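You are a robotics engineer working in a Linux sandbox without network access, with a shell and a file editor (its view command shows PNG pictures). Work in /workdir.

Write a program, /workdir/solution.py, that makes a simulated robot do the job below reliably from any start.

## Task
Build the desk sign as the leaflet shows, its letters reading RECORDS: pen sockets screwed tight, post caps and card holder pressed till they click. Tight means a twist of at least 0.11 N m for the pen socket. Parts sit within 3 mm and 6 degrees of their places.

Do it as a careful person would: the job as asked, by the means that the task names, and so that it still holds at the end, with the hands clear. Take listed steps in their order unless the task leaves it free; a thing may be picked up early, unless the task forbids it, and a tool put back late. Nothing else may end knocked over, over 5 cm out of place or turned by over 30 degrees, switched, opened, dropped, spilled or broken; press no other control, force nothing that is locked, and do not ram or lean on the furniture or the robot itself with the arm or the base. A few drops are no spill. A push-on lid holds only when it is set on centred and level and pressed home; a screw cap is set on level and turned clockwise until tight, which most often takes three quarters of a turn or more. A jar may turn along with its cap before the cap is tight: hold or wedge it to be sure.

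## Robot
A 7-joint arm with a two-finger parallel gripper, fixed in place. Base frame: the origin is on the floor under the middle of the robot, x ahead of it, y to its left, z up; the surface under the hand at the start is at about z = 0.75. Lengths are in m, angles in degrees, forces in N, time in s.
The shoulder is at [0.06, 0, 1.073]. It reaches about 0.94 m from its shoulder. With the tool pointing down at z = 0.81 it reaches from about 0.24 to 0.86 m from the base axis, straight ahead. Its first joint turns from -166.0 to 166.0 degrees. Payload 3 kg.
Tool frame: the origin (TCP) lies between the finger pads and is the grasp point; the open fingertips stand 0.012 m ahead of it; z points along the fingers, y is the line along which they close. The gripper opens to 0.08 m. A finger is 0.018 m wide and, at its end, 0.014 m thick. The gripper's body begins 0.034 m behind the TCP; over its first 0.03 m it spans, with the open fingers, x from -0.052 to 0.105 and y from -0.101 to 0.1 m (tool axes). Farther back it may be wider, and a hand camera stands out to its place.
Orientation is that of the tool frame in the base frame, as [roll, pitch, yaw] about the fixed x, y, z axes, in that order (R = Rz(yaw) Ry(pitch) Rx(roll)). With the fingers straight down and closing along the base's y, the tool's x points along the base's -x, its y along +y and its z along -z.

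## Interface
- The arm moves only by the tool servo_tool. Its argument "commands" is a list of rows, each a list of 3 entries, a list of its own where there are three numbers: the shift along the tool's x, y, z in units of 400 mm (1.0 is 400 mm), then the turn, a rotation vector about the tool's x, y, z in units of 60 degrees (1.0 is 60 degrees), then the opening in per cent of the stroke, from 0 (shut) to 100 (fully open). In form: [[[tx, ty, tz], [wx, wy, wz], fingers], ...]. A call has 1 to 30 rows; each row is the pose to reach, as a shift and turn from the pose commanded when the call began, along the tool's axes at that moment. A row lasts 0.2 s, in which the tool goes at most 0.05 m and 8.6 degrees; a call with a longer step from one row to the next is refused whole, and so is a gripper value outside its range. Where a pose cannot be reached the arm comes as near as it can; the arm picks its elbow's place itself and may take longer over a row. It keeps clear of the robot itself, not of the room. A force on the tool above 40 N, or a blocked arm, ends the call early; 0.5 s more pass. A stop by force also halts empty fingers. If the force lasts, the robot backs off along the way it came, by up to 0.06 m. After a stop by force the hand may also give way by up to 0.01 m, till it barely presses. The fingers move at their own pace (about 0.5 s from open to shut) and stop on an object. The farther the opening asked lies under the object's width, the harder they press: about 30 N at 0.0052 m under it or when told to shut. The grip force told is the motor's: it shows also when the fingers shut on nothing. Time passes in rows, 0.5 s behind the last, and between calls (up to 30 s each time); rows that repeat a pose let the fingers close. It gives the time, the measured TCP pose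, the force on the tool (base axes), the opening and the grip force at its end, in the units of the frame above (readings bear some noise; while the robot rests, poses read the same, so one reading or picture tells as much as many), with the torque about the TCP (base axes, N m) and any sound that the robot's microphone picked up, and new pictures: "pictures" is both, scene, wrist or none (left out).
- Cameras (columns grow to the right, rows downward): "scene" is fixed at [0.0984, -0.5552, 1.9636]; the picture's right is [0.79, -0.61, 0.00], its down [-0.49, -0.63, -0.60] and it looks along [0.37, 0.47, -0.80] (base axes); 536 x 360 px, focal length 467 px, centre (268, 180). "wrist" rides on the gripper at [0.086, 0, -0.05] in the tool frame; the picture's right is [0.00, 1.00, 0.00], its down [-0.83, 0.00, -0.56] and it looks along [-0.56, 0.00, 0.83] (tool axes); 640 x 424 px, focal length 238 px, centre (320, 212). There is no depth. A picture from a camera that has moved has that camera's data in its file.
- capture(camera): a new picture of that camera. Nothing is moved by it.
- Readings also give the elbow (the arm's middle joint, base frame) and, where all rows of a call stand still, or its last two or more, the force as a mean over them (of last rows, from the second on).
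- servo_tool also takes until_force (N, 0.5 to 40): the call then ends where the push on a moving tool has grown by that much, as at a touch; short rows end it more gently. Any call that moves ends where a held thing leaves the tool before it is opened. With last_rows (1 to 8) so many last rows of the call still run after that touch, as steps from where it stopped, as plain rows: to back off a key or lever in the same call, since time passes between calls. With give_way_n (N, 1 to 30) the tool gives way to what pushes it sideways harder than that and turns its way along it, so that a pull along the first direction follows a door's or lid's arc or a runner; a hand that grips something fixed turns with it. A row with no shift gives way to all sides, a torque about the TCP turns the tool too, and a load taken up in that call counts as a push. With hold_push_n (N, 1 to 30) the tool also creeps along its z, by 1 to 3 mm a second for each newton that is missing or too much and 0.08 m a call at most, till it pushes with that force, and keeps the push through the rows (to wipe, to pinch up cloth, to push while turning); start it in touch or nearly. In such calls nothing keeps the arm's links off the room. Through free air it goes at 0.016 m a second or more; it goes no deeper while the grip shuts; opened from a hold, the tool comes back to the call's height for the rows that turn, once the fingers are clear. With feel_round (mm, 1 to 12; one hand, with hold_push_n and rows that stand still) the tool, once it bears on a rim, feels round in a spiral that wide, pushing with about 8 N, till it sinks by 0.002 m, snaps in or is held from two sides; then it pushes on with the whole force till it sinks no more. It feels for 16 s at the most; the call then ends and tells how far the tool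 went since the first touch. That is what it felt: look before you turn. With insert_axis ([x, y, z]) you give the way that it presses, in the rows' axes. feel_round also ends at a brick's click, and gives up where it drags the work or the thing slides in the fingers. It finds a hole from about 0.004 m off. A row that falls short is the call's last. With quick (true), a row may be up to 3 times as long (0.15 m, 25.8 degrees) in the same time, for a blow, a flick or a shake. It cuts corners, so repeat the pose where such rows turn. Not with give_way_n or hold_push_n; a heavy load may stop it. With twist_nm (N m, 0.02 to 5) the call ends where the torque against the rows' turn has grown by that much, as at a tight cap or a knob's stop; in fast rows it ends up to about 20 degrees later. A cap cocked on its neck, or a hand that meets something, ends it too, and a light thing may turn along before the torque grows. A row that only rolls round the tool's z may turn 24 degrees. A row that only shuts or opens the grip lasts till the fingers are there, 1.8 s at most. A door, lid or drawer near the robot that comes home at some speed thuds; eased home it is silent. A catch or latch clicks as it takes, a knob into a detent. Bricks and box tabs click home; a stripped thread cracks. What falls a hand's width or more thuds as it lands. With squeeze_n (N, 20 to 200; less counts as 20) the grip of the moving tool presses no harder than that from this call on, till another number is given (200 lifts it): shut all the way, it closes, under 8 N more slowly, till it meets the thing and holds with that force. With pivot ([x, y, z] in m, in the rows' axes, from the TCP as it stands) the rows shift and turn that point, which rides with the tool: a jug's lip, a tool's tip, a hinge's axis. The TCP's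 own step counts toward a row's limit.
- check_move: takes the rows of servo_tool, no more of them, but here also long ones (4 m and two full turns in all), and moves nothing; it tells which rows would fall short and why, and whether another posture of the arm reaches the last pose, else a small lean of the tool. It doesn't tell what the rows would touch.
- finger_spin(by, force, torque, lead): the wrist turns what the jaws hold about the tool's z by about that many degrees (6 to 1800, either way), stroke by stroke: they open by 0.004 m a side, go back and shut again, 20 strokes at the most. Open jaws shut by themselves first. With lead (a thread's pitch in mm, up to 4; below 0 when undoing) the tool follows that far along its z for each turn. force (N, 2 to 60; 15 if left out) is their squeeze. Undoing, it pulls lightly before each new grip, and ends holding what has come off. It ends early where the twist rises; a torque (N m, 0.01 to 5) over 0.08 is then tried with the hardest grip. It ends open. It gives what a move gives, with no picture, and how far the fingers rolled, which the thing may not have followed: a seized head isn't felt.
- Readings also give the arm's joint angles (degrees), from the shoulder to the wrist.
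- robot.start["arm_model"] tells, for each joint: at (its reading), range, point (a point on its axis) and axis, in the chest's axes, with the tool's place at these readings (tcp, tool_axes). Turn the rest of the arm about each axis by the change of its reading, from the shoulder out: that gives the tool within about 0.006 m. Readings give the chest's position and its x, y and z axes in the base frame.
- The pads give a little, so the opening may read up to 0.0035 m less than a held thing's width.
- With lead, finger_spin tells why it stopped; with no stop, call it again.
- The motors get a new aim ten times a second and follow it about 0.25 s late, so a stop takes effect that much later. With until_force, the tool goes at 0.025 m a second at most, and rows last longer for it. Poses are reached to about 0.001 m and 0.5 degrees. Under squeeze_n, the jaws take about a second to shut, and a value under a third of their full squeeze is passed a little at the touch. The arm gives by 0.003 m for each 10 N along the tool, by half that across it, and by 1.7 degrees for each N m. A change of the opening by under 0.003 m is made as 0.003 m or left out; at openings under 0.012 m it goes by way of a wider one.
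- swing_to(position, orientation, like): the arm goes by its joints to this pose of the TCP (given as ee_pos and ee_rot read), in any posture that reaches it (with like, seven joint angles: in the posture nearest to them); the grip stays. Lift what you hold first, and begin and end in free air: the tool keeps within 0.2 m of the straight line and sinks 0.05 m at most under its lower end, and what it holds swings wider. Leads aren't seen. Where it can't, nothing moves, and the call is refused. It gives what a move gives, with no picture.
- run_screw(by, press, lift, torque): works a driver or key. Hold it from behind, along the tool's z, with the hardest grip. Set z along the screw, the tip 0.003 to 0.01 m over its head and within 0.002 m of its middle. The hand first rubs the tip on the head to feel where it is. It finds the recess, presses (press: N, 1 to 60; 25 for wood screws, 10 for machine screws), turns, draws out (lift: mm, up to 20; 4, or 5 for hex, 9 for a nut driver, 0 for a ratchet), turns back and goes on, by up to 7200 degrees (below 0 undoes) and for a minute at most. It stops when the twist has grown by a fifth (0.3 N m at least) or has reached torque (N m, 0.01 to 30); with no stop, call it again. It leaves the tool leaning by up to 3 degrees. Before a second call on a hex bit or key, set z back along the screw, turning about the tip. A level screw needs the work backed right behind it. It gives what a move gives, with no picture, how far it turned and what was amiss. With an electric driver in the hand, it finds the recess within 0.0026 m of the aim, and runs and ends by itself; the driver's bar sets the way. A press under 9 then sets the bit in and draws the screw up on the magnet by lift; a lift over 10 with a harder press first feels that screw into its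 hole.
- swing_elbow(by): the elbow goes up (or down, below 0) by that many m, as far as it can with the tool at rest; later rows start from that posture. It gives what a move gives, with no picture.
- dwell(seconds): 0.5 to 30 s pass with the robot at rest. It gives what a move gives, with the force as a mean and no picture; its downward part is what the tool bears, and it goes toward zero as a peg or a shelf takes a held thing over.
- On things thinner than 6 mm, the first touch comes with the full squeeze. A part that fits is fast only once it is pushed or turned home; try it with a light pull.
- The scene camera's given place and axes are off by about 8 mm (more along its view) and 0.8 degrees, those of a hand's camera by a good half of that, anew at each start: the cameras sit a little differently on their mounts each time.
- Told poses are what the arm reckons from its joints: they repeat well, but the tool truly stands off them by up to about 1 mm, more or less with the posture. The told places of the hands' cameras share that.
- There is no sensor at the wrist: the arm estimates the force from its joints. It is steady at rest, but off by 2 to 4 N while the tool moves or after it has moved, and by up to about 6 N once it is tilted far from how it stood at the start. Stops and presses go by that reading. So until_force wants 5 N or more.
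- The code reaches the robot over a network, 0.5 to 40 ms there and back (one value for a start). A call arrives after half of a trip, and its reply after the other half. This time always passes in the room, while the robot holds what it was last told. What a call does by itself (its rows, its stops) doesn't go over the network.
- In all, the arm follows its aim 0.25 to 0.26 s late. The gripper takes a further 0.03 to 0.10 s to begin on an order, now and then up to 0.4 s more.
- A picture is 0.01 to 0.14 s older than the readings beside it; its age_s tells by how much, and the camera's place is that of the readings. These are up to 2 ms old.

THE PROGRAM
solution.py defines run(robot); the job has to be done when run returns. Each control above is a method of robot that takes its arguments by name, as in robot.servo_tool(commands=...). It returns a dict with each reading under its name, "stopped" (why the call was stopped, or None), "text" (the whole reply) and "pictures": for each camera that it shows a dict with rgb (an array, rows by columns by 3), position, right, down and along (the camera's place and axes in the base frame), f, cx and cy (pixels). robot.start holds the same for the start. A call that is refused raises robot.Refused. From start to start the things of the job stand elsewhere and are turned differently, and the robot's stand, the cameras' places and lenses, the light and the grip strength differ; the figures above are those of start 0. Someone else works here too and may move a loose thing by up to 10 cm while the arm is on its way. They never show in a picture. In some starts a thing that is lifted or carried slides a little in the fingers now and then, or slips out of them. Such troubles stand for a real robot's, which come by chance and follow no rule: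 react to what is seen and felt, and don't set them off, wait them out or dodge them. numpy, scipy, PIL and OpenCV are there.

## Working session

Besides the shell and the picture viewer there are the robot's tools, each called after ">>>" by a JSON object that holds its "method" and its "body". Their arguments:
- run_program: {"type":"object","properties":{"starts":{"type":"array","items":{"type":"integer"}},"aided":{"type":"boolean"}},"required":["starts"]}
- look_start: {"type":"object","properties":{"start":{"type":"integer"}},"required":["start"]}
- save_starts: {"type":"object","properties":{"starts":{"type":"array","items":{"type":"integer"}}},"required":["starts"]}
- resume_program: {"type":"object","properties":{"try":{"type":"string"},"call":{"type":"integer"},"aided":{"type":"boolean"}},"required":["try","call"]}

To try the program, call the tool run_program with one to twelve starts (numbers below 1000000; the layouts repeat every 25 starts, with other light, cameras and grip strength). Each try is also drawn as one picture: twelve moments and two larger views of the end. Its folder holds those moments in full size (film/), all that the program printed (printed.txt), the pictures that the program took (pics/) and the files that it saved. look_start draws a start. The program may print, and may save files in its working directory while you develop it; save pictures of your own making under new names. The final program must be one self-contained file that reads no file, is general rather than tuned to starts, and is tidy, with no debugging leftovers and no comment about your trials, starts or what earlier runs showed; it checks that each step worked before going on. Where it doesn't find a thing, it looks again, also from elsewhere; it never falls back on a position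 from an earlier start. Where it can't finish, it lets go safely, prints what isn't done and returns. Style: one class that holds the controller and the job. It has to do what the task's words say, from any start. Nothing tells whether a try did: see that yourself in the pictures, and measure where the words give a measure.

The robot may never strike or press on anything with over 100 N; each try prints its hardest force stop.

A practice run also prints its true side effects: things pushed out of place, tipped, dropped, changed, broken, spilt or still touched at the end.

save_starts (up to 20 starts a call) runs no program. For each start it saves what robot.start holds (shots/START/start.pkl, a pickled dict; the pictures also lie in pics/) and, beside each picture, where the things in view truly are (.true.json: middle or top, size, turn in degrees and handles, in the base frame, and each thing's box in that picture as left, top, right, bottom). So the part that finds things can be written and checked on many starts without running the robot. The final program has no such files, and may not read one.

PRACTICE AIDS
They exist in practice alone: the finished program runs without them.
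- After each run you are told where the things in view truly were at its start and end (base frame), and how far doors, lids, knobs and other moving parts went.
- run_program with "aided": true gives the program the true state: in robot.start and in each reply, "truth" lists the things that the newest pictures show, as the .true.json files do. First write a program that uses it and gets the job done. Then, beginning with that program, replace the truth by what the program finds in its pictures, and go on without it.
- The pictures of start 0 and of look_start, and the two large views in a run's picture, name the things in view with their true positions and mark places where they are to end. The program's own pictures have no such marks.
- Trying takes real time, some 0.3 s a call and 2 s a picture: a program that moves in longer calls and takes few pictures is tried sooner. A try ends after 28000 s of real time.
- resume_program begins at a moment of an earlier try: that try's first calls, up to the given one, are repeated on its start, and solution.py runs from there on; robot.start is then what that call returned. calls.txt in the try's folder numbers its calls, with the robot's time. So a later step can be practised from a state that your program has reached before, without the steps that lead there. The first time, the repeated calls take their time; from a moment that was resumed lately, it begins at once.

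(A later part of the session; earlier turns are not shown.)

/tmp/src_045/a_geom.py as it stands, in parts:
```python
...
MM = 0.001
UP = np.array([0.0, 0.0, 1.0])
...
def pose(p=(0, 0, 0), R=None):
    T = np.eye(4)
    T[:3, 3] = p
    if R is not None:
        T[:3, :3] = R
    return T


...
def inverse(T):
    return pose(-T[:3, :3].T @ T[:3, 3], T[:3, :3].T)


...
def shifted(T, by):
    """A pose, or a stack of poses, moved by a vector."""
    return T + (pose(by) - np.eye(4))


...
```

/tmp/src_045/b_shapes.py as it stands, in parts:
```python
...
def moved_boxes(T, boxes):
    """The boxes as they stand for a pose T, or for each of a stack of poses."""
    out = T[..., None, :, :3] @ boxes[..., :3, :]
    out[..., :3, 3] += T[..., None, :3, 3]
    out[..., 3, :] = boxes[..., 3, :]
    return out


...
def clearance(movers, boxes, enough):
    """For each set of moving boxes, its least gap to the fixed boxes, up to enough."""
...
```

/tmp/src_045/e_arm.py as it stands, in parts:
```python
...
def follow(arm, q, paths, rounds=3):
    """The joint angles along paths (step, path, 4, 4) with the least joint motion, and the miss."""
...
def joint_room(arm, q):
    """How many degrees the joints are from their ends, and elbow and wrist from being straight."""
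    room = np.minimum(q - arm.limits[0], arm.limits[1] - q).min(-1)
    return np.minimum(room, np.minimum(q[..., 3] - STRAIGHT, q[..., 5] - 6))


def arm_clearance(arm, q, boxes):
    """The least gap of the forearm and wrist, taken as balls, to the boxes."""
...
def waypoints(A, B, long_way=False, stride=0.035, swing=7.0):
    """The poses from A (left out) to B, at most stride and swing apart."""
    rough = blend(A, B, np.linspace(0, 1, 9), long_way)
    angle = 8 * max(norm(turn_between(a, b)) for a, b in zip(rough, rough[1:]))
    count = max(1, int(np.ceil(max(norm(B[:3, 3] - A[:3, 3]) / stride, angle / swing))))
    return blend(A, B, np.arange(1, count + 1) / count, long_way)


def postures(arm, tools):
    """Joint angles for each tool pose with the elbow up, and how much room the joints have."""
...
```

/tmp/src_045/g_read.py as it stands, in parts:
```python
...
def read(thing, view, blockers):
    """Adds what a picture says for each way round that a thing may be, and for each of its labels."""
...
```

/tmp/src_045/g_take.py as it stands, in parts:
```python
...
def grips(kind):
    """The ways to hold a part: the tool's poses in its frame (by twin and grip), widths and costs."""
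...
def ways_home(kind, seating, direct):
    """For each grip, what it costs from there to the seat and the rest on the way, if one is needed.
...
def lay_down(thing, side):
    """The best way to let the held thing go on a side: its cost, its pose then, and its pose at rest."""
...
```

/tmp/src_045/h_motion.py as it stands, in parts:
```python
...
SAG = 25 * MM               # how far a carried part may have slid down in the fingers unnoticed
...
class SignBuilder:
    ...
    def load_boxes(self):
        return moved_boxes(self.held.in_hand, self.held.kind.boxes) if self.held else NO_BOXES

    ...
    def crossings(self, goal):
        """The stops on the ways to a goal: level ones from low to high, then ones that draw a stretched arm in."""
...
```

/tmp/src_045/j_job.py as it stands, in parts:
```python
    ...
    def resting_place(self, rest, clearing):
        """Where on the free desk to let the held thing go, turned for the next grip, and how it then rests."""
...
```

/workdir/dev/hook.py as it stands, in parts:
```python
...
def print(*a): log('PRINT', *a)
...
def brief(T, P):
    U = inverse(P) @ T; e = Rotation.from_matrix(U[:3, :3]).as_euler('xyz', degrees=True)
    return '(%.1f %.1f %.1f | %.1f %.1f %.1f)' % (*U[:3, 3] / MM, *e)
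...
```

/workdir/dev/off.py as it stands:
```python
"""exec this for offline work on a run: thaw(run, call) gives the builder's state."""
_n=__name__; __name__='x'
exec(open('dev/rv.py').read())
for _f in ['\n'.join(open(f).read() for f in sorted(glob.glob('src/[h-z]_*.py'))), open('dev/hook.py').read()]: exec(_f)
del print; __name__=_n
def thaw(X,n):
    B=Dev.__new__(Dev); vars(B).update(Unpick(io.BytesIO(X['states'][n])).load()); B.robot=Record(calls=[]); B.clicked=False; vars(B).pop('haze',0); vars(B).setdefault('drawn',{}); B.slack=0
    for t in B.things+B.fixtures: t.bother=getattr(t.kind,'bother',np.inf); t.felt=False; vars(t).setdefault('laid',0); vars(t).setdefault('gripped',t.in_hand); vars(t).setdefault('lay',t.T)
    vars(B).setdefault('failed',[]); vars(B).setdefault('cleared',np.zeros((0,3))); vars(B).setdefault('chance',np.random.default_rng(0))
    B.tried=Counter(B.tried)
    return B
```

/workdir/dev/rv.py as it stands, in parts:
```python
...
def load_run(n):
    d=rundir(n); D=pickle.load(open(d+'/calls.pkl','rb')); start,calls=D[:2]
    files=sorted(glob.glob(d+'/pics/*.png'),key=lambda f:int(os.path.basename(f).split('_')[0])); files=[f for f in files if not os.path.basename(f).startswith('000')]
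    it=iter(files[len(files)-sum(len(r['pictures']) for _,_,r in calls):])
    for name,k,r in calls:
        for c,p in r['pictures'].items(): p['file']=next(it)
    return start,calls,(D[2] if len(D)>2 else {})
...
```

```bash
cd /workdir && cat src/g_take.py
```

```text
# ---------------------------------------------------------------- grips

PLAY = 6 * MM       # by how much the open fingers are at least wider than a part
REGRIP = 3.0        # what it costs to put a part down and take it anew
SLIDE = 5.0         # what it costs to slide a part or a tray to where there is more room
ASKEW = 6.0         # what a grip costs more that isn't square to the part
PAD = np.array([(x, 0, z) for x in (-7.2, -3.6, 0, 3.6, 7.2) for z in (-6, -2, 2, 6, 10)]) * MM


def grips(kind):
    """The ways to hold a part: the tool's poses in its frame (by twin and grip), widths and costs."""
    if 'grips' not in kind.cache:
        found = []
        for face in kind.faces:
            halves = (inverse(face.frame) @ kind.twins @ face.frame)[:, 1, 1]
            flips = (0,) if halves.min() < -0.99 else (0, 180)
            for height, back, angle, flip in itertools.product(face.heights, (0, 4, 8, 12), range(0, 360, 15), flips):
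                T = at(z=height) @ turn('y', angle) @ turn('z', flip) @ at(z=-back)
                x, _, z = place(T, PAD).T / MM
                touching = (np.abs(x) < face.breadth / 2) & (z > face.low) & (z < face.high)
                share, T = touching.mean() / min(face.breadth / 14, 1), face.frame @ T
                if share > 0.35:
                    lever = norm(T[:3, 3] - kind.centre) / 0.05
                    cost = face.cost + 3 * max(1 - share, 0) ** 2 + lever ** 2 + back / 100
                    found.append((T, face.width, cost, PAD[touching].mean(0)))
        T, width, cost, touch = map(np.array, zip(*found))
        free = clearance(moved_boxes(T, HAND_BODY), kind.boxes, 5 * MM) >= 5 * MM
        kind.cache['grips'] = Record(T=kind.twins[:, None] @ T[free], width=width[free], cost=cost[free],
                                     touch=touch[free])
    return kind.cache['grips']


def tilt_of(tools):
    return np.degrees(np.arccos(np.clip(-tools[..., 2, 2], -1, 1)))


def slant_cost(tools, most_tilt=65, most_lean=0.05):
    """What it costs that the fingers don't point down and don't close level."""
    tilt, lean = tilt_of(tools), np.abs(tools[..., 2, 1])
    return np.where((tilt < most_tilt) & (lean < lean.min() + most_lean), (tilt / 45) ** 2 + 10 * lean ** 2, np.inf)


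def way_out(tools):
    """The direction, as near to up as may be, in which the open fingers slide off a part."""
    return unit(UP - tools[..., 2:3, 1] * tools[..., :3, 1])


def tightness(tools, opening, world, wanted=4 * MM, least=0.5 * MM):
    """What each pose of the hand costs for want of room; where it would touch, there is no end to it."""
    cost, roomy = np.full(len(tools), np.inf), wanted + 11 * MM
    fingers = clearance(moved_boxes(tools, finger_boxes(opening)), world, wanted)
    free = np.flatnonzero(fingers > least)
    body = clearance(moved_boxes(tools[free], HAND_BODY), world, roomy)
    leaning = np.abs(tools[free, 2, 1]) > 0.05
    for back in (0.015, 0.03, 0.05):
        higher = tools[free[leaning]]
        higher[:, :3, 3] += back * way_out(higher)
        body[leaning] = np.minimum(body[leaning], clearance(moved_boxes(higher, HAND_BODY), world, roomy))
    cramped = 4 * (1 - fingers[free] / wanted) ** 2 + 4 * (1 - body / roomy) ** 2
    cost[free] = np.where(body > least + MM, cramped, np.inf)
    return cost


def steady_sides(kind):
    """The sides on which a part rests safely, with what each grip costs to take it from there and to put it there.

    To be put there it may also be let go at a lean, from which it drops flat.
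    """
    if 'sides' not in kind.cache:
        kind.cache['sides'] = []
        for side in SIDES:
            size = np.ptp(corners(moved_boxes(side, kind.boxes)), axis=0)
            if min(size[:2]) > 0.13 * size[2]:
                leans = [('x', 0)] + [(axis, angle) for axis, foot in zip('yx', size) for angle in (15, -15, 30, -30)
                                      if abs(angle) < 0.55 * heading([size[2], foot])]
                poses = np.array([set_down(kind, turn(*lean) @ side, np.zeros(3)) for lean in leans])
                risks = np.array([abs(angle) / 8 for _, angle in leans])
                tools = poses[:, None, None] @ grips(kind).T
                cost = slant_cost(tools) + risks[:, None, None]
                cost[np.isfinite(cost)] += tightness(tools[np.isfinite(cost)], WIDE / 2, SURROUNDINGS[:1])
                kind.cache['sides'].append(Record(T=poses[0], poses=poses, risks=risks,
                                                  take=cost[0], put=cost.min((0, 1))))
    return kind.cache['sides']


def ways_home(kind, seating, direct):
    """For each grip, what it costs from there to the seat and the rest on the way, if one is needed.

    A rest is a side to lay the part on, with the next grip and the cost from there. All are given, too.
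    """
    options = grips(kind)
    to_go, then = seating + options.cost, np.full(len(seating), None)
    for last in (False, False, False, True):
        again = [side.take + to_go for side in steady_sides(kind)]
        stops = [Record(side=side, grip=options.T.reshape(-1, 4, 4)[cost.argmin()], cost=REGRIP + cost.min())
                 for side, cost in zip(steady_sides(kind), again)]
        if last and not direct:
            to_go = np.full(len(seating), np.inf)
        for stop in stops:
            total = options.cost + stop.side.put + stop.cost
            then[total < to_go] = stop
            to_go = np.minimum(to_go, total)
    return to_go, then, stops


def lay_down(thing, side):
    """The best way to let the held thing go on a side: its cost, its pose then, and its pose at rest."""
    poses = side.poses[:, None] @ thing.kind.twins
    tools = (poses @ inverse(thing.in_hand)).reshape(-1, 4, 4)
    cost = (tilt_of(tools) / 45) ** 2 + 30 * tools[:, 2, 1] ** 2 + np.repeat(side.risks, poses.shape[1])
    cost += np.minimum(tightness(tools, WIDE / 2, SURROUNDINGS[:1], least=-2 * MM), 50)
    lean, twin = np.unravel_index(cost.argmin(), poses.shape[:2])
    return cost.min(), poses[lean, twin], poses[0, twin]


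def rough_grips(thing, count=25000):
    """Grips that are askew to a loose thing, which turns into them or is caught by its corners.

    Gives the hand's poses, the openings and the costs.
    """
    options, chance = grips(thing.kind), np.random.default_rng(0)
    tools = thing.T @ options.T
    cost = slant_cost(tools, 65, 0.4) + options.cost
    odds = np.exp(-cost.ravel() / 3)
    twin, grip = np.unravel_index(chance.choice(odds.size, count, p=odds / odds.sum()), cost.shape)
    tools = tools[twin, grip]
    pivot = tools[:, :3, 3] + np.einsum('nij,nj->ni', tools[:, :3, :3], options.touch[grip])
    lever = norm((pivot - middle(thing))[:, :2])
    skew, tilt, lean, sink = chance.uniform(-1, 1, (4, count, 1))
    skew = np.radians(skew * (50 - 0.5 * lever[:, None] / MM))
    R = (Rotation.from_rotvec(skew * UP)
         * Rotation.from_rotvec(0.13 * tilt * tools[:, :3, 1] + 0.1 * lean * tools[:, :3, 0]))
    tools[:, :3, 3] = pivot + R.apply(tools[:, :3, 3] - pivot + 2 * MM * sink * tools[:, :3, 2])
    tools[:, :3, :3] = R.as_matrix() @ tools[:, :3, :3]
    skew, foot = np.abs(skew[:, 0]), (22 + 25 * np.sin(np.radians(tilt_of(tools)))) * MM
    ends = corners(boxes_of(thing)) - tools[:, None, :3, 3]
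    whole = 2 * np.abs(np.einsum('nkj,nj->nk', ends, tools[:, :3, 1])).max(1)
    opening = np.minimum(whole, (options.width[grip] + foot * np.sin(skew)) / np.cos(skew)) + PLAY
    some = opening < WIDE
    return tools[some], opening[some], (cost[twin, grip] + (skew / 0.5) ** 2 * (1 + lever / (8 * MM)))[some]


def bearing_on(points, tilts):
    """Poses of the hand in which the lowest edge of the fingertips lies on one of the points."""
    tools = np.array([hand((0, 0, 0), yaw, tilt) @ at(-9 * np.sign(tilt), 0, -FINGERTIP / MM)
                      for yaw in range(0, 360, 15) for tilt in tilts])
    return np.vstack([shifted(tools, point) for point in points])


def sliding_holds(thing):
    """Poses of the hand to slide a part by: each lot with its costs, its directions and whether it rakes.

    The fingertips bear on the part's top or, across the axis of one that would roll, rake it from behind.
    """
    boxes, axis = boxes_of(thing), thing.T[:3, 2]
    height = np.ptp(corners(boxes)[:, 2])
    lies, tilts = abs(axis[2]) < 0.5, range(-55, 56, 5) if height < 40 * MM else [0]
    along = 4 * thing.T[:3, 0] if thing.kind is PLATE else axis
    spine = middle(thing) + np.outer(np.arange(-16, 17, 8) * MM if lies else [0], along * [1, 1, 0])
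    poses = bearing_on(spine + height / 2 * UP, tilts)
    if not (thing.kind.round and lies):
        ways = (thing.T @ SIDES[np.abs(thing.T[2, :3] @ SIDES[:, :3, 2].T).argmax()] @ spins(30))[:, :3, 0]
        skidding = (tilt_of(poses) / 20) ** 4       # slanting fingertips skid on a flat top
        yield poses, skidding, unit(ways * [1, 1, 0]), False
        return
    yield poses, 3 * (poses[:, :3, 1] @ axis) ** 8, unit(np.outer([1, -1], axis * [1, 1, 0])), False
    for way in unit(np.cross([axis, -axis], UP)):
        poses = bearing_on(np.vstack([spine + high * height * UP - back * MM * way
                                      for high in (0, 0.22) for back in np.arange(-1, 17, 3) + height / 2 / MM]), tilts)
        poses = poses[np.abs(poses[:, :3, 1] @ axis) > 0.8]
        gaps = clearance(moved_boxes(poses, finger_boxes(0)), boxes, 4 * MM)
        poses = poses[(gaps > 1.5 * MM) & (gaps < 4 * MM)]
        yield poses, 8 * (poses[:, :3, 1] @ way) ** 2, [way], True


def squared_up(thing):
    """A thing's pose; if it is round and lies, rolled so that two of its faces to grip stand upright."""
    if not thing.kind.round or abs(thing.T[2, 2]) > 0.97:
        return thing.T
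    return thing.T @ turn('z', wrap(24 * heading(thing.T[2, :2])) / 24)


# A plate that lies flat is taken by its long edges and let go over the plinth's left edge. Its foot sinks into the
# gap to the tray, which keeps it from sliding while one finger tips it up and both then close on its faces.

def tipped(angle):
    """The plate's pose, from its upright one, when it is tipped forward by an angle."""
    return at(0, -2.5) @ turn('x', angle) @ at(0, 2.5)


def plate_grip(height):
    return at(-21, 0, height) @ turn('y', 180)


EDGE_GRIPS = np.array([at(x, 0, 30) @ turn('x', 90) @ twin @ at(z=1.3) @ turn('y', tilt)
                       @ at(9 * np.sign(tilt), 0, -FINGERTIP / MM)
                       for x in (0, -15, 15, -30, 30) for twin in spins(180) for tilt in (0, -12, 12)])
LEDGE = at(-194, 0, PLINTH_TOP, 90) @ tipped(90)
IN_GAP = np.array([at(-162 - PLINTH_TOP * np.tan(np.radians(angle)), 0, 0, 90) @ tipped(angle)
                   for angle in range(40, 66, 2)])
GAP_ROOM = np.vstack([box((-200, -125), (-92, 92), (0, 60)), box((-240, -110), (-48, 48), (0, 60))])
TIP_OPENING = 45 * MM


def tipping(T, lowest):
    """The hand's path to tip up a plate that leans in the pose T; the fingertips keep above the lowest height."""
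    lean = np.degrees(np.arcsin(T[2, 1]))
    path = np.array([T @ tipped(angle - lean) @ at(0, -2.5, 60) @ turn('x', -angle)
                     @ at(0, TIP_OPENING / 2 / MM) @ plate_grip(0) for angle in np.linspace(lean, 20, 20)])
    path[:, 2, 3] += max(lowest + FINGERTIP - path[0, 2, 3], 0) * (1 - np.linspace(0, 1, 20) ** 3)
    return path


# ---------------------------------------------------------------- the leaflet's steps

def make_seat(kind, T, depth, how='insert', hosts=(), label=' ', most_tilt=32):
    """A part's pose on the plinth, how deep it goes in (mm), and the seats of the parts that take it."""
    return Record(kind=kind, T=T, depth=depth * MM, how=how, hosts=hosts, label=label, most_tilt=most_tilt)


SOCKET_SEATS = [make_seat(SOCKET, at(*stud, PLINTH_TOP), 9, 'screw', most_tilt=1) for stud in STUDS]
POST_SEATS = [make_seat(POST, at(*hole, 8, yaw), 16) for hole, yaw in zip(POST_HOLES, (0, 180))]
CARD_SEAT = make_seat(HOLDER, at(*HOLDER_SEAT, 16), 8, 'press')
SEATS = [
    *SOCKET_SEATS, *POST_SEATS, make_seat(PLATE, at(0, 58, 24), 72, hosts=POST_SEATS),
    *(make_seat(CAP, at(*hole, 88), 8, 'press', [post]) for hole, post in zip(POST_HOLES, POST_SEATS)),
    CARD_SEAT, make_seat(INKPOT, at(*INKPOT_SEAT, 16), 8), make_seat(POT, at(*POT_SEAT, 16), 8),
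    make_seat(PACK, at(*HOLDER_SEAT, 28), 22, hosts=[CARD_SEAT]),
    *(make_seat(LETTER, at(*slot, 14), 10, label=letter) for slot, letter in zip(SLOTS, WORD)),
    *(make_seat(pen, at(*stud, 38), 34, hosts=[socket], most_tilt=95)
      for pen, stud, socket in zip((RED_PEN, BLUE_PEN), STUDS, SOCKET_SEATS))]
```

```bash
cd /workdir && cat > /tmp/r1.py <<'E'
exec(open('dev/off.py').read())
r=load_run('045_start181')
print(type(r), len(r))
start,calls,X=r
print(sorted(X['states']))
for n in range(166,186):
    c=calls[n]
    print(n+1, c[0] if isinstance(c,tuple) else c, end=' ')
    rep=c[-1]
    print(np.round(rep.get('joint angles',[]),0), np.round(rep.get('ee_pos',[]),3), np.round(rep.get('ee_rot',[]),0), rep.get('stopped'))
E
python /tmp/r1.py 2>&1 | cut -c1-220
```

```text
<class 'tuple'> 3
[51, 75, 87, 112, 130, 138, 143, 156, 169, 182, 184, 186, 188, 190, 192, 194, 196, 198, 200, 202, 204, 206, 208, 210, 212, 214, 216, 218, 220, 222, 224]
167 servo_tool [-25.  71.   7.  47. -12.  64. -62.] [ 0.786 -0.299  0.785] [-180.   -5. -135.] None
168 servo_tool [-25.  65.   7.  50. -12.  67. -62.] [ 0.785 -0.298  0.831] [-180.   -5. -135.] None
169 capture [] [] [] None
170 servo_tool [ -8.  60. -21.  60.   6.  59.  77.] [ 0.787 -0.301  0.861] [180.  13.  82.] None
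171 servo_tool [ -7.  64. -24.  53.   7.  66.  91.] [ 0.788 -0.301  0.861] [180.  15.  68.] None
172 servo_tool [ -8.  71. -23.  49.   7.  63.  92.] [ 0.787 -0.302  0.8  ] [-180.   15.   68.] None
173 capture [] [] [] None
174 servo_tool [ -8.  72. -23.  50.   8.  62.  92.] [ 0.788 -0.3    0.79 ] [180.  15.  68.] None
175 servo_tool [ -9.  74. -22.  48.   8.  61.  93.] [ 0.787 -0.301  0.768] [180.  15.  68.] None
176 capture [] [] [] None
177 servo_tool [ -9.  74. -22.  48.   8.  61.  93.] [ 0.787 -0.3    0.768] [180.  15.  68.] None
178 servo_tool [ -8.  73. -23.  49.   8.  62.  92.] [ 0.787 -0.301  0.781] [180.  15.  68.] None
179 servo_tool [ 15. -27. -13. 157.  -9.  48.  22.] [0.434 0.017 1.001] [-180.    2.  167.] None
180 servo_tool [ 20. -35. -11. 162.  -7.  52.  16.] [0.385 0.06  1.001] [ 180.   -0. -180.] None
181 servo_tool [ 20. -36. -10. 161.  -7.  54.  16.] [0.385 0.059 1.01 ] [ 180.   -0. -180.] None
182 servo_tool [ 20. -36. -10. 162.  -7.  54.  16.] [0.385 0.059 1.01 ] [ 180.    0. -180.] None
183 servo_tool [ 20. -37. -10. 161.  -7.  56.  16.] [0.385 0.059 1.02 ] [ 180.    0. -180.] None
184 servo_tool [ 20. -37. -10. 161.  -8.  56.  16.] [0.386 0.059 1.02 ] [-180.    0. -180.] None
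185 servo_tool [ 20. -38. -10. 160.  -7.  58.  16.] [0.386 0.059 1.03 ] [-180.   -0. -180.] None
186 servo_tool [ 20. -38. -10. 160.  -7.  58.  16.] [0.386 0.059 1.03 ] [ 180.    0. -180.] None
```

```bash
cd /workdir && cat > /tmp/r1.py <<'E'
exec(open('dev/off.py').read())
start,calls,X=load_run('045_start181')
B=thaw(X,182)
print('limits',B.arm.limits, 'joints',B.joints)
thing=B.held
print('in hand',brief(thing.in_hand,np.eye(4)))
stops = ways_home(thing.kind, np.zeros(len(grips(thing.kind).cost)), False)[2]
rest=min(stops, key=lambda rest: lay_down(thing, rest.side)[0])
goal,flat=B.resting_place(rest,False)
tool=shifted(goal,14*MM*UP)@inverse(thing.in_hand)
print('goal',brief(goal,B.site),'tool',brief(tool,B.site), np.round(tool[:3,3],3))
print(postures(B.arm,[tool]))
goal=shifted(tool,SAG*UP)
self=B
world, movers, haze, sagged = self.world(), self.movers(), self.haze(), moved_boxes(pose(-SAG * self.tool[2, :3]), self.load_boxes())
def is_clear(p, q, main, long_way):
    own, others = (np.vstack([movers, sagged]), np.vstack([world, haze])) if main else (movers, world)
    swept = moved_boxes(waypoints(p, q, long_way and main, 0.015), own)
    return clearance(swept, others, 8 * MM).min() >= 8 * MM
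for k,(stops, long_way) in enumerate(itertools.product(self.crossings(goal), (False, True))):
    legs = [(p, q, 2 * k == len(stops)) for k, (p, q) in enumerate(zip([self.tool, *stops], stops))]
    cl=[is_clear(*leg, long_way) for leg in legs[1:]]
    path = [T for p, q, main in legs if not np.allclose(p, q, atol=1e-4) for T in waypoints(p, q, long_way and main)]
    whole = np.array([*path, *waypoints(stops[-1], goal)])
    trail, miss = follow(self.arm, [self.joints], whole[:, None], 7)
    room = joint_room(self.arm, np.vstack([self.joints, trail[:, 0]]))
    if k<8 or k>46: print(k,long_way,cl,np.round(miss,4),np.round(room.min(),1),np.round(np.vstack([self.joints, trail[:, 0]])[room.argmin()]),np.round(arm_clearance(self.arm, trail[:, 0], world).min(),3))
E
python /tmp/r1.py 2>&1 | cut -c1-220 | head -60
```

```text
limits [[-164.  -99. -164.    6. -164.  -33. -209.]
 [ 164.   99.  164.  174.  164.  179.  119.]] joints [ 20.2 -36.  -10.5 161.8  -7.3  53.8  15.7]
in hand (8.1 0.0 5.7 | 75.1 0.0 -90.0)
goal (-412.1 -240.7 10.9 | -90.0 0.0 -30.4) tool (-408.9 -235.2 32.5 | 180.0 14.9 -120.4) [0.347 0.468 0.783]
(array([[ 76.31063722,  31.25645581, -15.45657389, 125.22708955,
        -15.91316379,  26.10223081, 107.37909257]]), array([11.62090743]))
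0 False [np.True_] [0.] -7.9 [ 35.  30.  25. 123. -47.  38. 127.] 0.16
1 True [np.True_] [0.] -53.6 [  90.   30.  -28.  126.   -3.   28. -263.] 0.16
2 False [np.True_, np.True_, np.True_] [0.] -4.5 [ 43.  28.  17. 124. -41.  36. 124.] 0.16
3 True [np.True_, np.True_, np.True_] [0.] -65.5 [  97.    5.  -39.  123.    4.   53. -274.] 0.16
4 False [np.True_] [0.] -8.2 [ 35.  30.  26. 123. -47.  39. 127.] 0.16
5 True [np.True_] [0.] -54.3 [  91.   30.  -29.  126.   -2.   28. -263.] 0.16
6 False [np.True_, np.True_, np.True_] [0.] -4.9 [ 42.  28.  18. 124. -42.  36. 124.] 0.16
7 True [np.True_, np.True_, np.True_] [0.] -64.8 [  99.    4.  -41.  122.    3.   55. -274.] 0.16
47 True [np.True_, np.True_, np.True_] [0.] -63.3 [  92.    2.  -34.   81.    1.   97. -272.] 0.16
48 False [np.True_, np.True_, np.True_] [0.] -1.8 [ 50.  27.  10. 124. -37.  34. 121.] 0.16
49 True [np.True_, np.True_, np.True_] [0.] -66.9 [  83.   10.  -25.  126.    6.   45. -276.] 0.16
50 False [np.True_, np.True_, np.True_] [0.] -4.8 [ 43.  28.  17. 124. -42.  36. 124.] 0.16
51 True [np.True_, np.True_, np.True_] [0.] -63.7 [ 103.    2.  -44.  120.    2.   59. -273.] 0.16
52 False [np.True_, np.True_, np.True_] [0.] -1.3 [ 51.  27.   9. 124. -36.  34. 120.] 0.16
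53 True [np.True_, np.True_, np.True_] [0.] -66.9 [  83.   10.  -25.  126.    6.   45. -276.] 0.16
54 False [np.True_, np.True_, np.True_] [0.] -4.4 [ 44.  28.  16. 124. -41.  36. 123.] 0.16
55 True [np.True_, np.True_, np.True_] [0.] -63.7 [ 103.    2.  -44.  120.    2.   59. -273.] 0.16
56 False [np.True_, np.True_, np.True_] [0.] -0.7 [ 52.  27.   8. 125. -35.  33. 120.] 0.16
57 True [np.True_, np.True_, np.True_] [0.] -66.9 [  83.   10.  -25.  126.    6.   45. -276.] 0.16
58 False [np.True_, np.True_, np.True_] [0.] -4.0 [ 45.  28.  15. 124. -40.  35. 123.] 0.16
59 True [np.True_, np.True_, np.True_] [0.] -63.7 [ 103.    2.  -44.  120.    2.   59. -273.] 0.16
60 False [np.True_, np.True_, np.True_] [0.] -1.8 [ 50.  27.  10. 124. -37.  34. 121.] 0.16
61 True [np.True_, np.True_, np.True_] [0.] -66.9 [  83.   10.  -25.  126.    6.   45. -276.] 0.16
62 False [np.True_, np.True_, np.True_] [0.] -4.8 [ 43.  28.  17. 124. -42.  36. 124.] 0.16
63 True [np.True_, np.True_, np.True_] [0.] -63.7 [ 103.    2.  -44.  120.    2.   59. -273.] 0.16
64 False [np.True_, np.True_, np.True_] [0.] -1.3 [ 51.  27.   9. 124. -36.  34. 120.] 0.16
65 True [np.True_, np.True_, np.True_] [0.] -66.9 [  83.   10.  -25.  126.    6.   45. -276.] 0.16
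66 False [np.True_, np.True_, np.True_] [0.] -4.4 [ 44.  28.  16. 124. -41.  36. 123.] 0.16
67 True [np.True_, np.True_, np.True_] [0.] -63.7 [ 103.    2.  -44.  120.    2.   59. -273.] 0.16
68 False [np.True_, np.True_, np.True_] [0.] -0.8 [ 52.  27.   8. 125. -35.  33. 120.] 0.16
69 True [np.True_, np.True_, np.True_] [0.] -66.9 [  83.   10.  -25.  126.    6.   45. -276.] 0.16
70 False [np.True_, np.True_, np.True_] [0.] -4.0 [ 45.  28.  15. 124. -41.  35. 123.] 0.16
71 True [np.True_, np.True_, np.True_] [0.] -63.7 [ 103.    2.  -44.  120.    2.   59. -273.] 0.16
72 False [np.True_, np.True_, np.True_] [0.] -1.8 [ 50.  27.  10. 124. -37.  34. 121.] 0.16
73 True [np.True_, np.True_, np.True_] [0.] -66.9 [  83.   10.  -25.  126.    6.   45. -276.] 0.16
74 False [np.True_, np.True_, np.True_] [0.] -4.8 [ 43.  28.  17. 124. -42.  36. 124.] 0.16
75 True [np.True_, np.True_, np.True_] [0.] -63.7 [ 103.    2.  -44.  120.    2.   59. -273.] 0.16
76 False [np.True_, np.True_, np.True_] [0.] -1.3 [ 51.  27.   9. 124. -36.  34. 120.] 0.16
77 True [np.True_, np.True_, np.True_] [0.] -66.9 [  83.   10.  -25.  126.    6.   45. -276.] 0.16
78 False [np.True_, np.True_, np.True_] [0.] -4.4 [ 44.  28.  16. 124. -41.  36. 123.] 0.16
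79 True [np.True_, np.True_, np.True_] [0.] -63.7 [ 103.    2.  -44.  120.    2.   59. -273.] 0.16
80 False [np.True_, np.True_, np.True_] [0.] -0.8 [ 52.  27.   8. 125. -35.  33. 120.] 0.16
81 True [np.True_, np.True_, np.True_] [0.] -66.9 [  83.   10.  -25.  126.    6.   45. -276.] 0.16
82 False [np.True_, np.True_, np.True_] [0.] -4.0 [ 45.  28.  15. 124. -41.  35. 123.] 0.16
83 True [np.True_, np.True_, np.True_] [0.] -63.7 [ 103.    2.  -44.  120.    2.   59. -273.] 0.16
```

```bash
cd /workdir && grep -n -i "force\b\|stopped\|blocked" runs/045_start184/log.txt | cut -c1-220 | head; grep -n -B22 -A14 "on the tool\|too hard\|over 40" runs/045_start184/log.txt | cut -c1-190 | head -120
```

```text
36:     #108 finger by=1080 force=15 torque=0.16 lead=1.25 z 59.7 F [1.5, -0.5, 0.0] gap 34.8  {'fingers rolled': 1080.0, 'strokes': 7}
37:     #109 finger by=1080 force=15 torque=0.16 lead=1.25 z 59.2 F [1.1, -0.9, 0.7] gap 34.8 the twist at the wrist rose to the torque asked for {'fingers rolled': 346.0, 'strokes': 4}
82:     #191 finger by=1080 force=15 torque=0.16 lead=1.25 z 59.8 F [0.0, -0.9, -0.1] gap 36.0  {'fingers rolled': 1080.0, 'strokes': 7}
83:     #192 finger by=1080 force=15 torque=0.16 lead=1.25 z 59.5 F [-0.1, 0.4, -0.7] gap 34.8 the twist at the wrist rose to the torque asked for {'fingers rolled': 336.0, 'strokes': 4}
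146:     #271 servo_ hold_push=30 z 96.7 F [-1.0, -1.2, 1.9] gap 25.9 row 10: the force on the tool passed its limit at 40 N (the readings are from after the stop) {'heard': 'snap'}
182:     #331 servo_ hold_push=30 z 45.0 F [-0.4, 0.6, 0.3] gap 49.7 row 11: the force on the tool passed its limit at 58 N (the readings are from after the stop) {'heard': 'snap'}
124-   refit #247 post 0.73 (-87.1 57.3 8.0 | -0.0 0.0 -0.4) [0.0 0.0 0.0 | 0.0 0.0 0.0] [3.  0.3]
125-   refit #247 post 0.79 (92.3 56.2 8.0 | 0.0 -0.0 -179.4) [0.4 0.1 -0.0 | -0.0 0.0 1.0] [3.9 0.4]
126-   seat [0.2 0.0 -0.0 | 0.0 0.0 0.0]
127-     #250 servo_ until_for=7 z 90.3 F [-0.4, 0.4, 1.8] gap 5.0  
128-     #251 servo_ until_for=7 z 58.0 F [-0.4, -0.1, 0.0] gap 5.0 row 26: touch 
129-   inserted #251 [0.2 0.8 -0.6 | -0.0 -0.1 -0.2]
130-   follow #254 plinth 0.65 [0.0 0.2 0.0 | 0.0 0.0 -0.1]
131-   refit #254 name plate 0.81 (2.3 56.8 24.0 | -0.0 0.0 -0.8) [-0.2 -0.2 -0.0 | 0.0 0.0 -0.3] [ 0.3 -0.3]
132-   misfit 0.08
133-STEP #254 5 post cap  
134-  TAKE #254 post cap   (-290.5 65.5 14.0 | -0.0 -0.0 121.7) tool (-290.5 65.5 29.0 | 180.0 0.0 -148.3) open 31 cost 1.0 home cpu 66
135-   refit #258 post cap 0.77 (-290.3 65.0 14.0 | -0.0 -0.0 124.8) [0.2 -0.5 -0.0 | 0.0 -0.0 3.0] [ 0.  -1.2]
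136-     #260 servo_ until_for=9 z 29.2 F [-0.1, -0.4, 1.3] gap 31.9  
137-   refit #261 post cap 0.65 (-290.5 64.5 14.0 | -0.0 -0.0 123.6) [-0.2 -0.4 -0.0 | 0.0 -0.0 -1.1] [ 0.  -1.8]
138-  OVER #264
139-     #266 servo_ until_for=9 z 124.7 F [2.1, -0.9, 0.3] gap 25.7  
140-   hold #267 0.86 [1.1 -0.4 -1.2 | 0.2 -1.2 0.2]
141-   follow #267 plinth 0.59 [-0.4 0.4 -0.0 | 0.0 -0.0 0.0]
142-   refit #267 post 0.82 (-87.5 57.4 8.0 | -0.0 0.0 0.6) [-0.2 -0.7 -0.0 | -0.0 -0.0 1.1] [4.5 0.5]
143-   seat [-0.2 -0.7 -0.0 | 0.0 0.0 0.0]
144-     #270 servo_ until_for=7 z 103.7 F [0.3, 1.4, 1.3] gap 25.7 row 11: touch 
145-   inserted #270 [-0.1 0.8 2.2 | 0.5 0.0 -0.0]
146:     #271 servo_ hold_push=30 z 96.7 F [-1.0, -1.2, 1.9] gap 25.9 row 10: the force on the tool passed its limit at 40 N (the readings are from after the stop) {'heard': 'snap'}
147-STEP #273 6 post cap  
148-  SLIDE #273 post cap (-435.7 166.7 0.0 | -0.0 -0.0 174.8) by [60. -5. -0.] tool (-439.6 170.7 27.9 | -180.0 15.0 -45.3) cost 7.6
149-   refit #276 post cap 0.58 (-434.6 167.5 0.0 | -0.0 0.0 174.5) [1.0 0.8 0.0 | -0.0 -0.0 -0.3] [ 0.  -1.1]
150-     #278 servo_ until_for=5 z 29.3 F [0.6, 0.1, 1.4] gap 0.0 row 19: touch 
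151-     #279 servo_ hold_push=7 z 29.2 F [-4.5, -3.2, 11.7] gap 0.0  
152-     #280 servo_ hold_push=7 z 28.9 F [0.2, 3.9, 7.0] gap 0.0  
153-   refit #283 post cap 0.63 (-375.1 161.6 0.0 | -0.0 0.0 175.7) [-0.3 -0.5 -0.0 | -0.0 -0.0 1.2] [ 0.  -1.9]
154-STEP #283 6 post cap  
155-  TAKE #283 post cap   (-375.1 161.6 0.0 | -0.0 0.0 175.7) tool (-375.1 161.6 15.0 | -180.0 0.0 -94.3) open 31 cost 1.0 home cpu 71
156-   refit #286 post cap 0.59 (-375.2 160.9 0.0 | -0.0 0.0 175.5) [-0.1 -0.7 -0.0 | 0.0 -0.0 -0.3] [ 0.  -2.7]
157-     #288 servo_ until_for=9 z 16.0 F [1.1, -0.8, 1.5] gap 38.9  
158-   refit #289 post cap 0.61 (-375.3 160.9 0.0 | -0.0 0.0 175.1) [-0.1 0.1 0.0 | 0.0 -0.0 -0.4] [ 0.  -3.4]
159-  OVER #291
160-     #294 servo_ until_for=9 z 126.5 F [0.0, -0.7, 1.3] gap 25.7  
161-   hold #295 0.78 [0.3 -0.1 0.7 | 0.1 0.7 -0.1]
162-   follow #295 plinth 0.61 [0.2 -1.2 -0.0 | 0.0 -0.0 0.2]
163-   refit #295 post 0.67 (92.4 55.8 8.0 | 0.0 -0.0 -177.6) [0.4 -0.1 -0.0 | 0.0 -0.0 1.6] [5.5 1.4]
164-   seat [0.8 0.0 -0.0 | 0.0 0.0 0.0]
165-     #298 servo_ until_for=7 z 106.5 F [-0.8, 0.6, 1.1] gap 25.7 row 11: touch 
166-   inserted #298 [0.2 0.7 2.0 | -0.5 -0.2 -0.1]
167-     #299 servo_ hold_push=30 z 94.0 F [-2.8, 0.5, 27.6] gap 25.9  {'heard': 'snap'}
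168-STEP #302 7 card holder  
169-  TAKE #311 card holder None (217.1 -173.3 14.0 | 0.0 -0.0 99.2) tool (227.9 -171.6 46.0 | 180.0 -0.0 -170.8) open 56 cost 2.9 home cpu 73
170-   refit #315 card holder 0.59 (216.3 -173.6 14.0 | 0.0 -0.0 99.9) [-0.7 -0.3 -0.0 | 0.0 -0.0 0.8] 
171-     #317 servo_ until_for=9 z 46.7 F [1.2, 0.0, -0.5] gap 57.8  
172-   refit #318 card holder 0.51 (216.5 -173.7 14.0 | 0.0 -0.0 99.9) [0.1 -0.0 -0.0 | 0.0 -0.0 -0.0] 
173-  OVER #320
174-     #324 servo_ until_for=9 z 71.4 F [0.4, -0.8, 1.5] gap 49.4  
175-   hold #325 0.74 [-0.4 0.1 0.9 | -0.3 -0.9 -0.3]
176-   follow #325 plinth 0.52 [-0.6 1.0 -0.0 | 0.0 -0.0 -0.0]
177-   seat [-0.0 0.4 -0.0 | -0.0 -0.0 -0.0]
178-     #328 servo_ until_for=7 z 54.1 F [0.3, -0.2, 0.6] gap 49.4 row 8: touch 
179-     #329 servo_ hold_push=10 feel_roun=2.5 z 50.3 F [0.2, -1.0, -0.2] gap 49.4 row 3: it sank and bears again, or is held from two sides {'the tool went since the first touch': [-0.0001
180-     #330 servo_ until_for=7 z 50.3 F [-0.8, -1.0, 0.8] gap 49.4 row 2: touch 
181-   inserted #330 [-0.8 -0.5 0.8 | -0.2 -1.1 0.7]
182:     #331 servo_ hold_push=30 z 45.0 F [-0.4, 0.6, 0.3] gap 49.7 row 11: the force on the tool passed its limit at 58 N (the readings are from after the stop) {'heard': 'snap'}
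183-STEP #333 8 inkpot  
184-  TAKE #343 inkpot None (212.5 -111.1 14.0 | -0.0 -0.0 178.6) tool (212.5 -111.1 54.0 | 180.0 0.0 -91.4) open 36 cost 1.9 home cpu 75
185-   refit #345 inkpot 0.76 (212.2 -111.5 14.0 | -0.0 -0.0 178.1) [-0.3 -0.3 -0.0 | 0.0 -0.0 -0.5] 
186-     #347 servo_ until_for=9 z 54.9 F [1.6, -0.2, -0.1] gap 43.7  
187-   refit #348 inkpot 0.56 (212.6 -111.5 14.0 | -0.0 -0.0 175.1) [0.3 -0.1 -0.0 | 0.0 0.0 -3.1] 
188-  OVER #351
189-     #354 servo_ until_for=9 z 77.5 F [0.6, -1.4, 0.9] gap 30.5  
190-   hold #355 0.57 [-0.1 0.1 -0.1 | -0.7 -1.9 0.1]
191-   follow #355 plinth 0.60 [0.1 -0.1 0.0 | -0.0 -0.0 0.0]
192-   seat [0.3 0.2 0.0 | -0.0 -0.0 0.0]
193-     #358 servo_ until_for=7 z 59.6 F [0.4, 0.0, -2.4] gap 30.5 row 8: touch 
194-     #359 servo_ hold_push=10 feel_roun=2.5 z 55.0 F [-0.1, -0.6, -0.1] gap 30.5 row 3: it sank and bears again, or is held from two sides {'the tool went since the first touch': [-0.001
195-     #360 servo_ until_for=7 z 54.9 F [-1.4, -0.7, 5.4] gap 30.5  
196-   inserted #360 [-0.5 0.3 -0.1 | 1.2 0.4 -0.4]
```

```bash
cd /workdir && awk '/STEP #[0-9]+ 5 /{f=1} /STEP #[0-9]+ 7 /{f=0} f' runs/045_start187/log.txt | grep -v "servo_ until_for=9" | cut -c1-170 | head -120
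```

```text
STEP #250 5 post cap  
  TAKE #250 post cap   (-262.7 65.6 14.0 | 0.0 0.0 161.1) tool (-262.7 65.6 29.0 | -180.0 -0.0 -108.9) open 31 cost 1.0 home cpu 48
   refit #253 post cap 0.83 (-262.8 65.2 14.0 | 0.0 0.0 163.5) [-0.1 -0.5 0.0 | 0.0 -0.0 2.4] [ 0.  -1.6]
   refit #256 post cap 0.57 (-262.5 65.1 14.0 | 0.0 0.0 163.6) [0.3 -0.1 0.0 | 0.0 0.0 0.1] [ 0.  -2.1]
  OVER #258
   hold #262 0.73 [-0.1 0.1 -0.2 | 0.1 -1.6 -0.0]
   follow #262 plinth 0.59 [-0.7 -0.0 -0.0 | 0.0 -0.0 -0.0]
   refit #262 post 0.79 (-84.3 55.2 8.0 | -0.0 0.0 -1.1) [-0.1 -1.2 0.0 | -0.0 0.0 -0.1] [ 3.  -0.2]
   seat [-0.1 -1.0 0.0 | 0.0 0.0 0.0]
     #265 servo_ until_for=7 z 103.5 F [0.6, 2.1, 0.9] gap 25.5 row 12: touch 
   inserted #265 [-0.1 1.1 1.4 | 0.1 -0.2 -0.2]
     #266 servo_ hold_push=30 z 97.5 F [-4.0, 1.3, 30.8] gap 25.7  {'heard': 'snap'}
STEP #269 6 post cap  
  SLIDE #269 post cap (-345.5 151.1 -0.0 | 0.0 0.0 172.5) by [18.  8.  0.] tool (-345.5 156.7 27.9 | -180.0 15.0 -90.1) cost 8.5
   refit #272 post cap 0.52 (-344.5 149.6 -0.0 | 0.0 0.0 173.0) [1.0 -1.5 0.0 | 0.0 -0.0 0.5] [ 0.  -1.2]
     #274 servo_ until_for=5 z 37.4 F [1.0, 1.9, -0.1] gap 0.0 row 11: touch 
     #275 servo_ hold_push=7 z 35.3 F [3.7, 1.4, 5.7] gap 0.0  
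     #276 servo_ hold_push=7 z 28.9 F [0.3, 1.5, 0.0] gap 0.0  
   refit #278 post cap 0.46 (-338.9 159.7 -0.0 | 0.0 0.0 177.5) [-12.9 2.4 -0.0 | 0.0 0.0 4.5] [ 0.  -1.7]
STEP #278 6 post cap  
  TAKE #278 post cap   (-338.9 159.7 -0.0 | 0.0 0.0 177.5) tool (-339.1 156.6 18.6 | -180.0 15.0 -92.5) open 31 cost 2.5 home cpu 52
   refit #280 post cap 0.37 (-337.8 160.0 -0.0 | 0.0 0.0 177.4) [1.2 0.3 0.0 | 0.0 0.0 -0.0] [ 0.  -2.2]
   refit #283 post cap 0.30 (-337.8 160.0 -0.0 | 0.0 0.0 177.4) [0.0 0.0 0.0 | 0.0 0.0 0.0] [ 0.  -2.2]
  OVER #285
   hold #289 0.32 [0.1 0.6 0.9 | 0.2 -0.5 0.0]
   follow #289 plinth 0.52 [0.3 0.2 0.0 | -0.0 -0.0 0.0]
   refit #289 post 0.70 (95.0 53.4 8.0 | 0.0 -0.0 178.1) [-0.2 -0.2 0.0 | 0.0 -0.0 -1.6] [5.8 0.2]
   seat [-0.0 0.0 -0.0 | 0.0 0.0 0.0]
     #292 servo_ until_for=7 z 114.3 F [-0.8, 2.6, 1.0] gap 26.0 row 8: touch 
     #293 servo_ hold_push=10 feel_roun=2.5 z 114.4 F [3.0, 1.4, 7.0] gap 26.0  {'the tool went since the first touch': [-0.0022, -0.0001, 0.0001]}
     #294 servo_ until_for=7 z 114.2 F [1.3, 1.9, 1.7] gap 26.0 row 4: touch 
  OVER #295
   hold #297 0.34 [-0.1 0.1 -0.3 | 0.1 -0.8 0.0]
   follow #297 plinth 0.54 [0.0 -0.4 0.0 | -0.0 -0.0 0.0]
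   refit #297 post 0.69 (94.9 53.1 8.0 | 0.0 -0.0 178.1) [-0.1 -0.1 0.0 | -0.0 -0.0 -0.1] [7.7 0.1]
   seat [-0.1 -0.1 0.0 | 0.0 0.0 0.0]
     #300 servo_ until_for=7 z 114.2 F [-0.8, 2.4, 1.1] gap 26.0 row 7: touch 
     #301 servo_ hold_push=10 feel_roun=4 z 114.2 F [-0.3, 2.0, 9.7] gap 26.0  {'the tool went since the first touch': [0.0, 0.0001, -0.0001]}
     #302 servo_ until_for=7 z 114.3 F [1.2, 1.2, 2.8] gap 26.0 row 5: touch 
  OVER #303
   hold #305 0.51 [-0.3 -1.5 -4.6 | -0.3 -2.9 -0.2]
   follow #305 plinth 0.53 [-0.1 -0.3 0.0 | -0.0 -0.0 0.1]
   refit #305 post 0.66 (94.8 53.2 8.0 | 0.0 -0.0 177.7) [0.1 0.2 -0.0 | 0.0 -0.0 -0.6] [9.8 0.4]
   seat [0.1 0.1 -0.0 | 0.0 0.0 0.0]
   hold #307 0.53 [0.0 -0.0 -0.0 | 0.0 -0.1 -0.1]
   follow #307 plinth 0.51 [-0.1 0.2 0.0 | -0.0 -0.0 0.1]
   refit #307 post 0.52 (93.6 53.5 8.0 | 0.0 -0.0 176.4) [-1.1 -0.1 -0.0 | 0.0 0.0 -1.3] [10.8  0.3]
   seat [-1.0 0.1 -0.0 | 0.0 0.0 0.0]
     #310 servo_ until_for=7 z 114.2 F [0.9, 1.9, 1.6] gap 26.0 row 5: touch 
     #311 servo_ hold_push=10 feel_roun=5 z 115.1 F [-2.4, 4.7, 8.1] gap 26.0  {'the tool went since the first touch': [0.0028, -0.0044, 0.001]}
     #312 servo_ until_for=7 z 114.5 F [-1.3, 2.8, -0.7] gap 26.0 row 5: touch 
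PRINT the post cap does not go in
   hold #320 0.41 [-0.4 0.0 -0.0 | -0.1 -0.7 0.1]
     #322 servo_ until_for=6 z 18.0 F [-0.5, 2.0, 0.6] gap 26.0 row 13: touch 
   refit #325 post cap 0.33 (-360.6 -219.7 -0.0 | -0.0 0.0 42.1) [-0.7 -0.1 -0.0 | -0.0 -0.0 -2.8] [ 0.  -3.8]
STEP #325 6 post cap  
  TAKE #325 post cap   (-360.6 -219.7 -0.0 | -0.0 0.0 42.1) tool (-360.6 -219.7 15.0 | -180.0 0.0 132.1) open 31 cost 1.3 home cpu 53
   refit #327 post cap 0.33 (-361.4 -220.2 -0.0 | -0.0 0.0 38.3) [-0.8 -0.5 -0.0 | 0.0 -0.0 -3.8] [ 0.  -4.1]
   refit #330 post cap 0.51 (-360.8 -216.4 -0.0 | -0.0 0.0 46.7) [0.6 3.8 -0.0 | -0.0 -0.0 8.4] [ 0.  -4.5]
  OVER #333
   hold #338 0.52 [-0.2 0.4 -0.6 | 0.2 -1.6 0.0]
   follow #338 plinth 0.54 [0.4 -0.1 0.0 | -0.0 -0.0 -0.2]
   refit #338 post 0.60 (94.8 53.1 8.0 | 0.0 -0.0 178.6) [0.7 -0.1 0.0 | -0.0 0.0 2.3] [13.   0.7]
   seat [-0.3 0.0 -0.0 | 0.0 0.0 0.0]
     #341 servo_ until_for=7 z 110.8 F [1.0, 0.5, -0.2] gap 26.0 row 6: touch 
     #342 servo_ hold_push=10 feel_roun=2.5 z 110.7 F [0.2, 0.9, 8.2] gap 26.0  {'the tool went since the first touch': [-0.0003, 0.0006, -0.0001]}
     #343 servo_ until_for=7 z 110.9 F [0.2, 0.7, 0.4] gap 26.0 row 5: touch 
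  OVER #344
   hold #346 0.51 [-0.0 -0.0 -0.1 | 0.1 -1.3 0.0]
   follow #346 plinth 0.52 [-0.2 0.1 0.0 | -0.0 -0.0 0.0]
   refit #346 post 0.56 (94.6 53.5 8.0 | 0.0 -0.0 178.5) [0.0 0.3 -0.0 | -0.0 0.0 -0.2] [14.5  0.7]
   seat [-0.2 0.3 -0.0 | 0.0 0.0 0.0]
     #349 servo_ until_for=7 z 110.8 F [-1.1, 1.7, -0.2] gap 26.0 row 7: touch 
     #350 servo_ hold_push=10 feel_roun=4 z 110.9 F [-3.2, 2.5, 10.2] gap 26.0  {'the tool went since the first touch': [0.0012, -0.0003, 0.0002]}
     #351 servo_ until_for=7 z 110.6 F [-0.2, 2.1, 1.5] gap 26.0 row 5: touch 
  OVER #352
   hold #354 0.51 [-0.0 0.0 -0.0 | 0.1 -0.2 -0.0]
   follow #354 plinth 0.51 [-0.2 0.3 0.0 | -0.0 -0.0 0.0]
   refit #354 post 0.66 (94.1 53.7 8.0 | 0.0 -0.0 176.9) [-0.3 -0.1 -0.0 | 0.0 0.0 -1.6] [15.1  0.7]
   seat [-0.5 0.2 -0.0 | 0.0 0.0 0.0]
     #357 servo_ until_for=7 z 110.7 F [1.7, 1.5, -1.4] gap 26.0 row 7: touch 
     #358 servo_ hold_push=10 feel_roun=5 z 111.3 F [-0.9, 1.1, 8.7] gap 26.0  {'the tool went since the first touch': [0.0004, 0.0047, 0.0005]}
     #359 servo_ until_for=7 z 111.1 F [0.8, 2.1, -0.5] gap 26.0 row 5: touch 
PRINT the post cap does not go in
   hold #365 0.49 [-0.0 -0.1 -0.1 | 0.1 0.7 0.0]
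     #367 servo_ until_for=6 z 14.7 F [-1.5, 1.2, -1.2] gap 26.0 row 13: touch 
   refit #370 post cap 0.45 (-361.2 -221.5 0.0 | -0.0 0.0 118.9) [-1.1 -0.8 0.0 | 0.0 -0.0 -1.0] [ 0.  -7.4]
STEP #370 6 post cap  
  TAKE #370 post cap   (-361.2 -221.5 0.0 | -0.0 0.0 118.9) tool (-361.2 -221.5 15.0 | 180.0 0.0 118.9) open 31 cost 1.3 home cpu 55
   refit #375 post cap 0.29 (-361.2 -221.5 0.0 | -0.0 0.0 118.9) [0.0 0.0 0.0 | 0.0 0.0 0.0] [ 0.  -7.4]
  FORGET #375 post cap (-361.2 -221.5 0.0 | -0.0 0.0 118.9)
PRINT the post cap is not where it was
STEP #377 6 post cap  
   follow #385 plinth 0.00 [0.0 0.0 0.0 | 0.0 0.0 0.0]
   follow #385 tray 0.00 [0.0 0.0 0.0 | 0.0 0.0 0.0]
   follow #385 tray 0.00 [0.0 0.0 0.0 | 0.0 0.0 0.0]
  FOUND #385 post cap 0.62 (-370.9 -226.3 12.5 | 90.0 0.0 118.9)
  SEEK #385 post cap 1 -> 0
   refit #389 post cap 0.79 (-370.5 -226.6 12.5 | 90.0 0.0 119.2) [0.4 -0.2 0.0 | 0.0 -0.0 0.3] [-0.  -0.3]
  TAKE #389 post cap   (-358.2 -219.8 12.5 | -90.0 0.0 119.2) tool (-371.8 -227.3 21.0 | 180.0 -45.0 29.2) open 31 cost 9.0 aside cpu 56
   refit #393 post cap 0.46 (-358.5 -219.5 12.5 | -90.0 0.0 120.2) [-0.2 0.2 -0.0 | 0.0 -0.0 1.0] [-0.  -0.3]
   refit #396 post cap 0.53 (-358.4 -219.7 12.5 | -90.0 0.0 120.1) [0.1 -0.2 -0.0 | 0.0 -0.0 -0.1] [-0.1 -0.3]
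   hold #403 0.91 [-2.3 -0.2 -1.4 | -0.0 -9.7 0.1]
   hold #406 0.81 [1.2 -0.7 -0.4 | 0.2 0.4 -0.1]
     #408 servo_ until_for=6 z 23.6 F [0.2, 0.8, 1.3] gap 25.7 row 7: touch 
   refit #411 post cap 0.46 (-359.3 -220.1 0.0 | 0.0 0.0 135.7) [0.2 0.2 -0.0 | -0.0 -0.0 0.8] [-0.1 -0.5]
STEP #411 6 post cap  
  TAKE #411 post cap   (-359.3 -220.1 0.0 | 0.0 0.0 135.7) tool (-359.3 -220.1 15.0 | 180.0 0.0 45.7) open 31 cost 1.3 home cpu 56
   refit #414 post cap 0.58 (-358.4 -219.4 0.0 | 0.0 0.0 135.6) [0.9 0.7 -0.0 | -0.0 0.0 -0.1] [-0.1 -0.7]
   refit #417 post cap 0.48 (-358.6 -219.3 0.0 | 0.0 0.0 135.3) [-0.2 0.2 -0.0 | -0.0 0.0 -0.3] [-0.1 -0.6]
  OVER #419
   hold #424 0.66 [1.2 -0.2 0.5 | -0.0 4.1 0.1]
   follow #424 plinth 0.54 [0.1 -0.3 0.0 | -0.0 -0.0 0.0]
   refit #424 post 0.56 (94.1 53.0 8.0 | 0.0 -0.0 175.3) [-0.1 -0.4 0.0 | 0.0 0.0 -1.6] [15.3  1. ]
   seat [-0.7 -0.2 -0.0 | 0.0 0.0 0.0]
   hold #426 0.65 [-0.0 0.3 0.0 | 0.1 0.1 0.0]
   follow #426 plinth 0.52 [0.1 0.2 0.0 | -0.0 -0.0 -0.1]
   refit #426 post 0.53 (94.6 52.9 8.0 | 0.0 -0.0 175.5) [0.2 -0.0 0.0 | -0.0 0.0 0.3] [16.8  1.5]
   seat [-0.4 -0.3 0.0 | 0.0 0.0 0.0]
     #429 servo_ until_for=7 z 111.9 F [0.6, 1.7, 1.3] gap 25.5 row 7: touch 
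```

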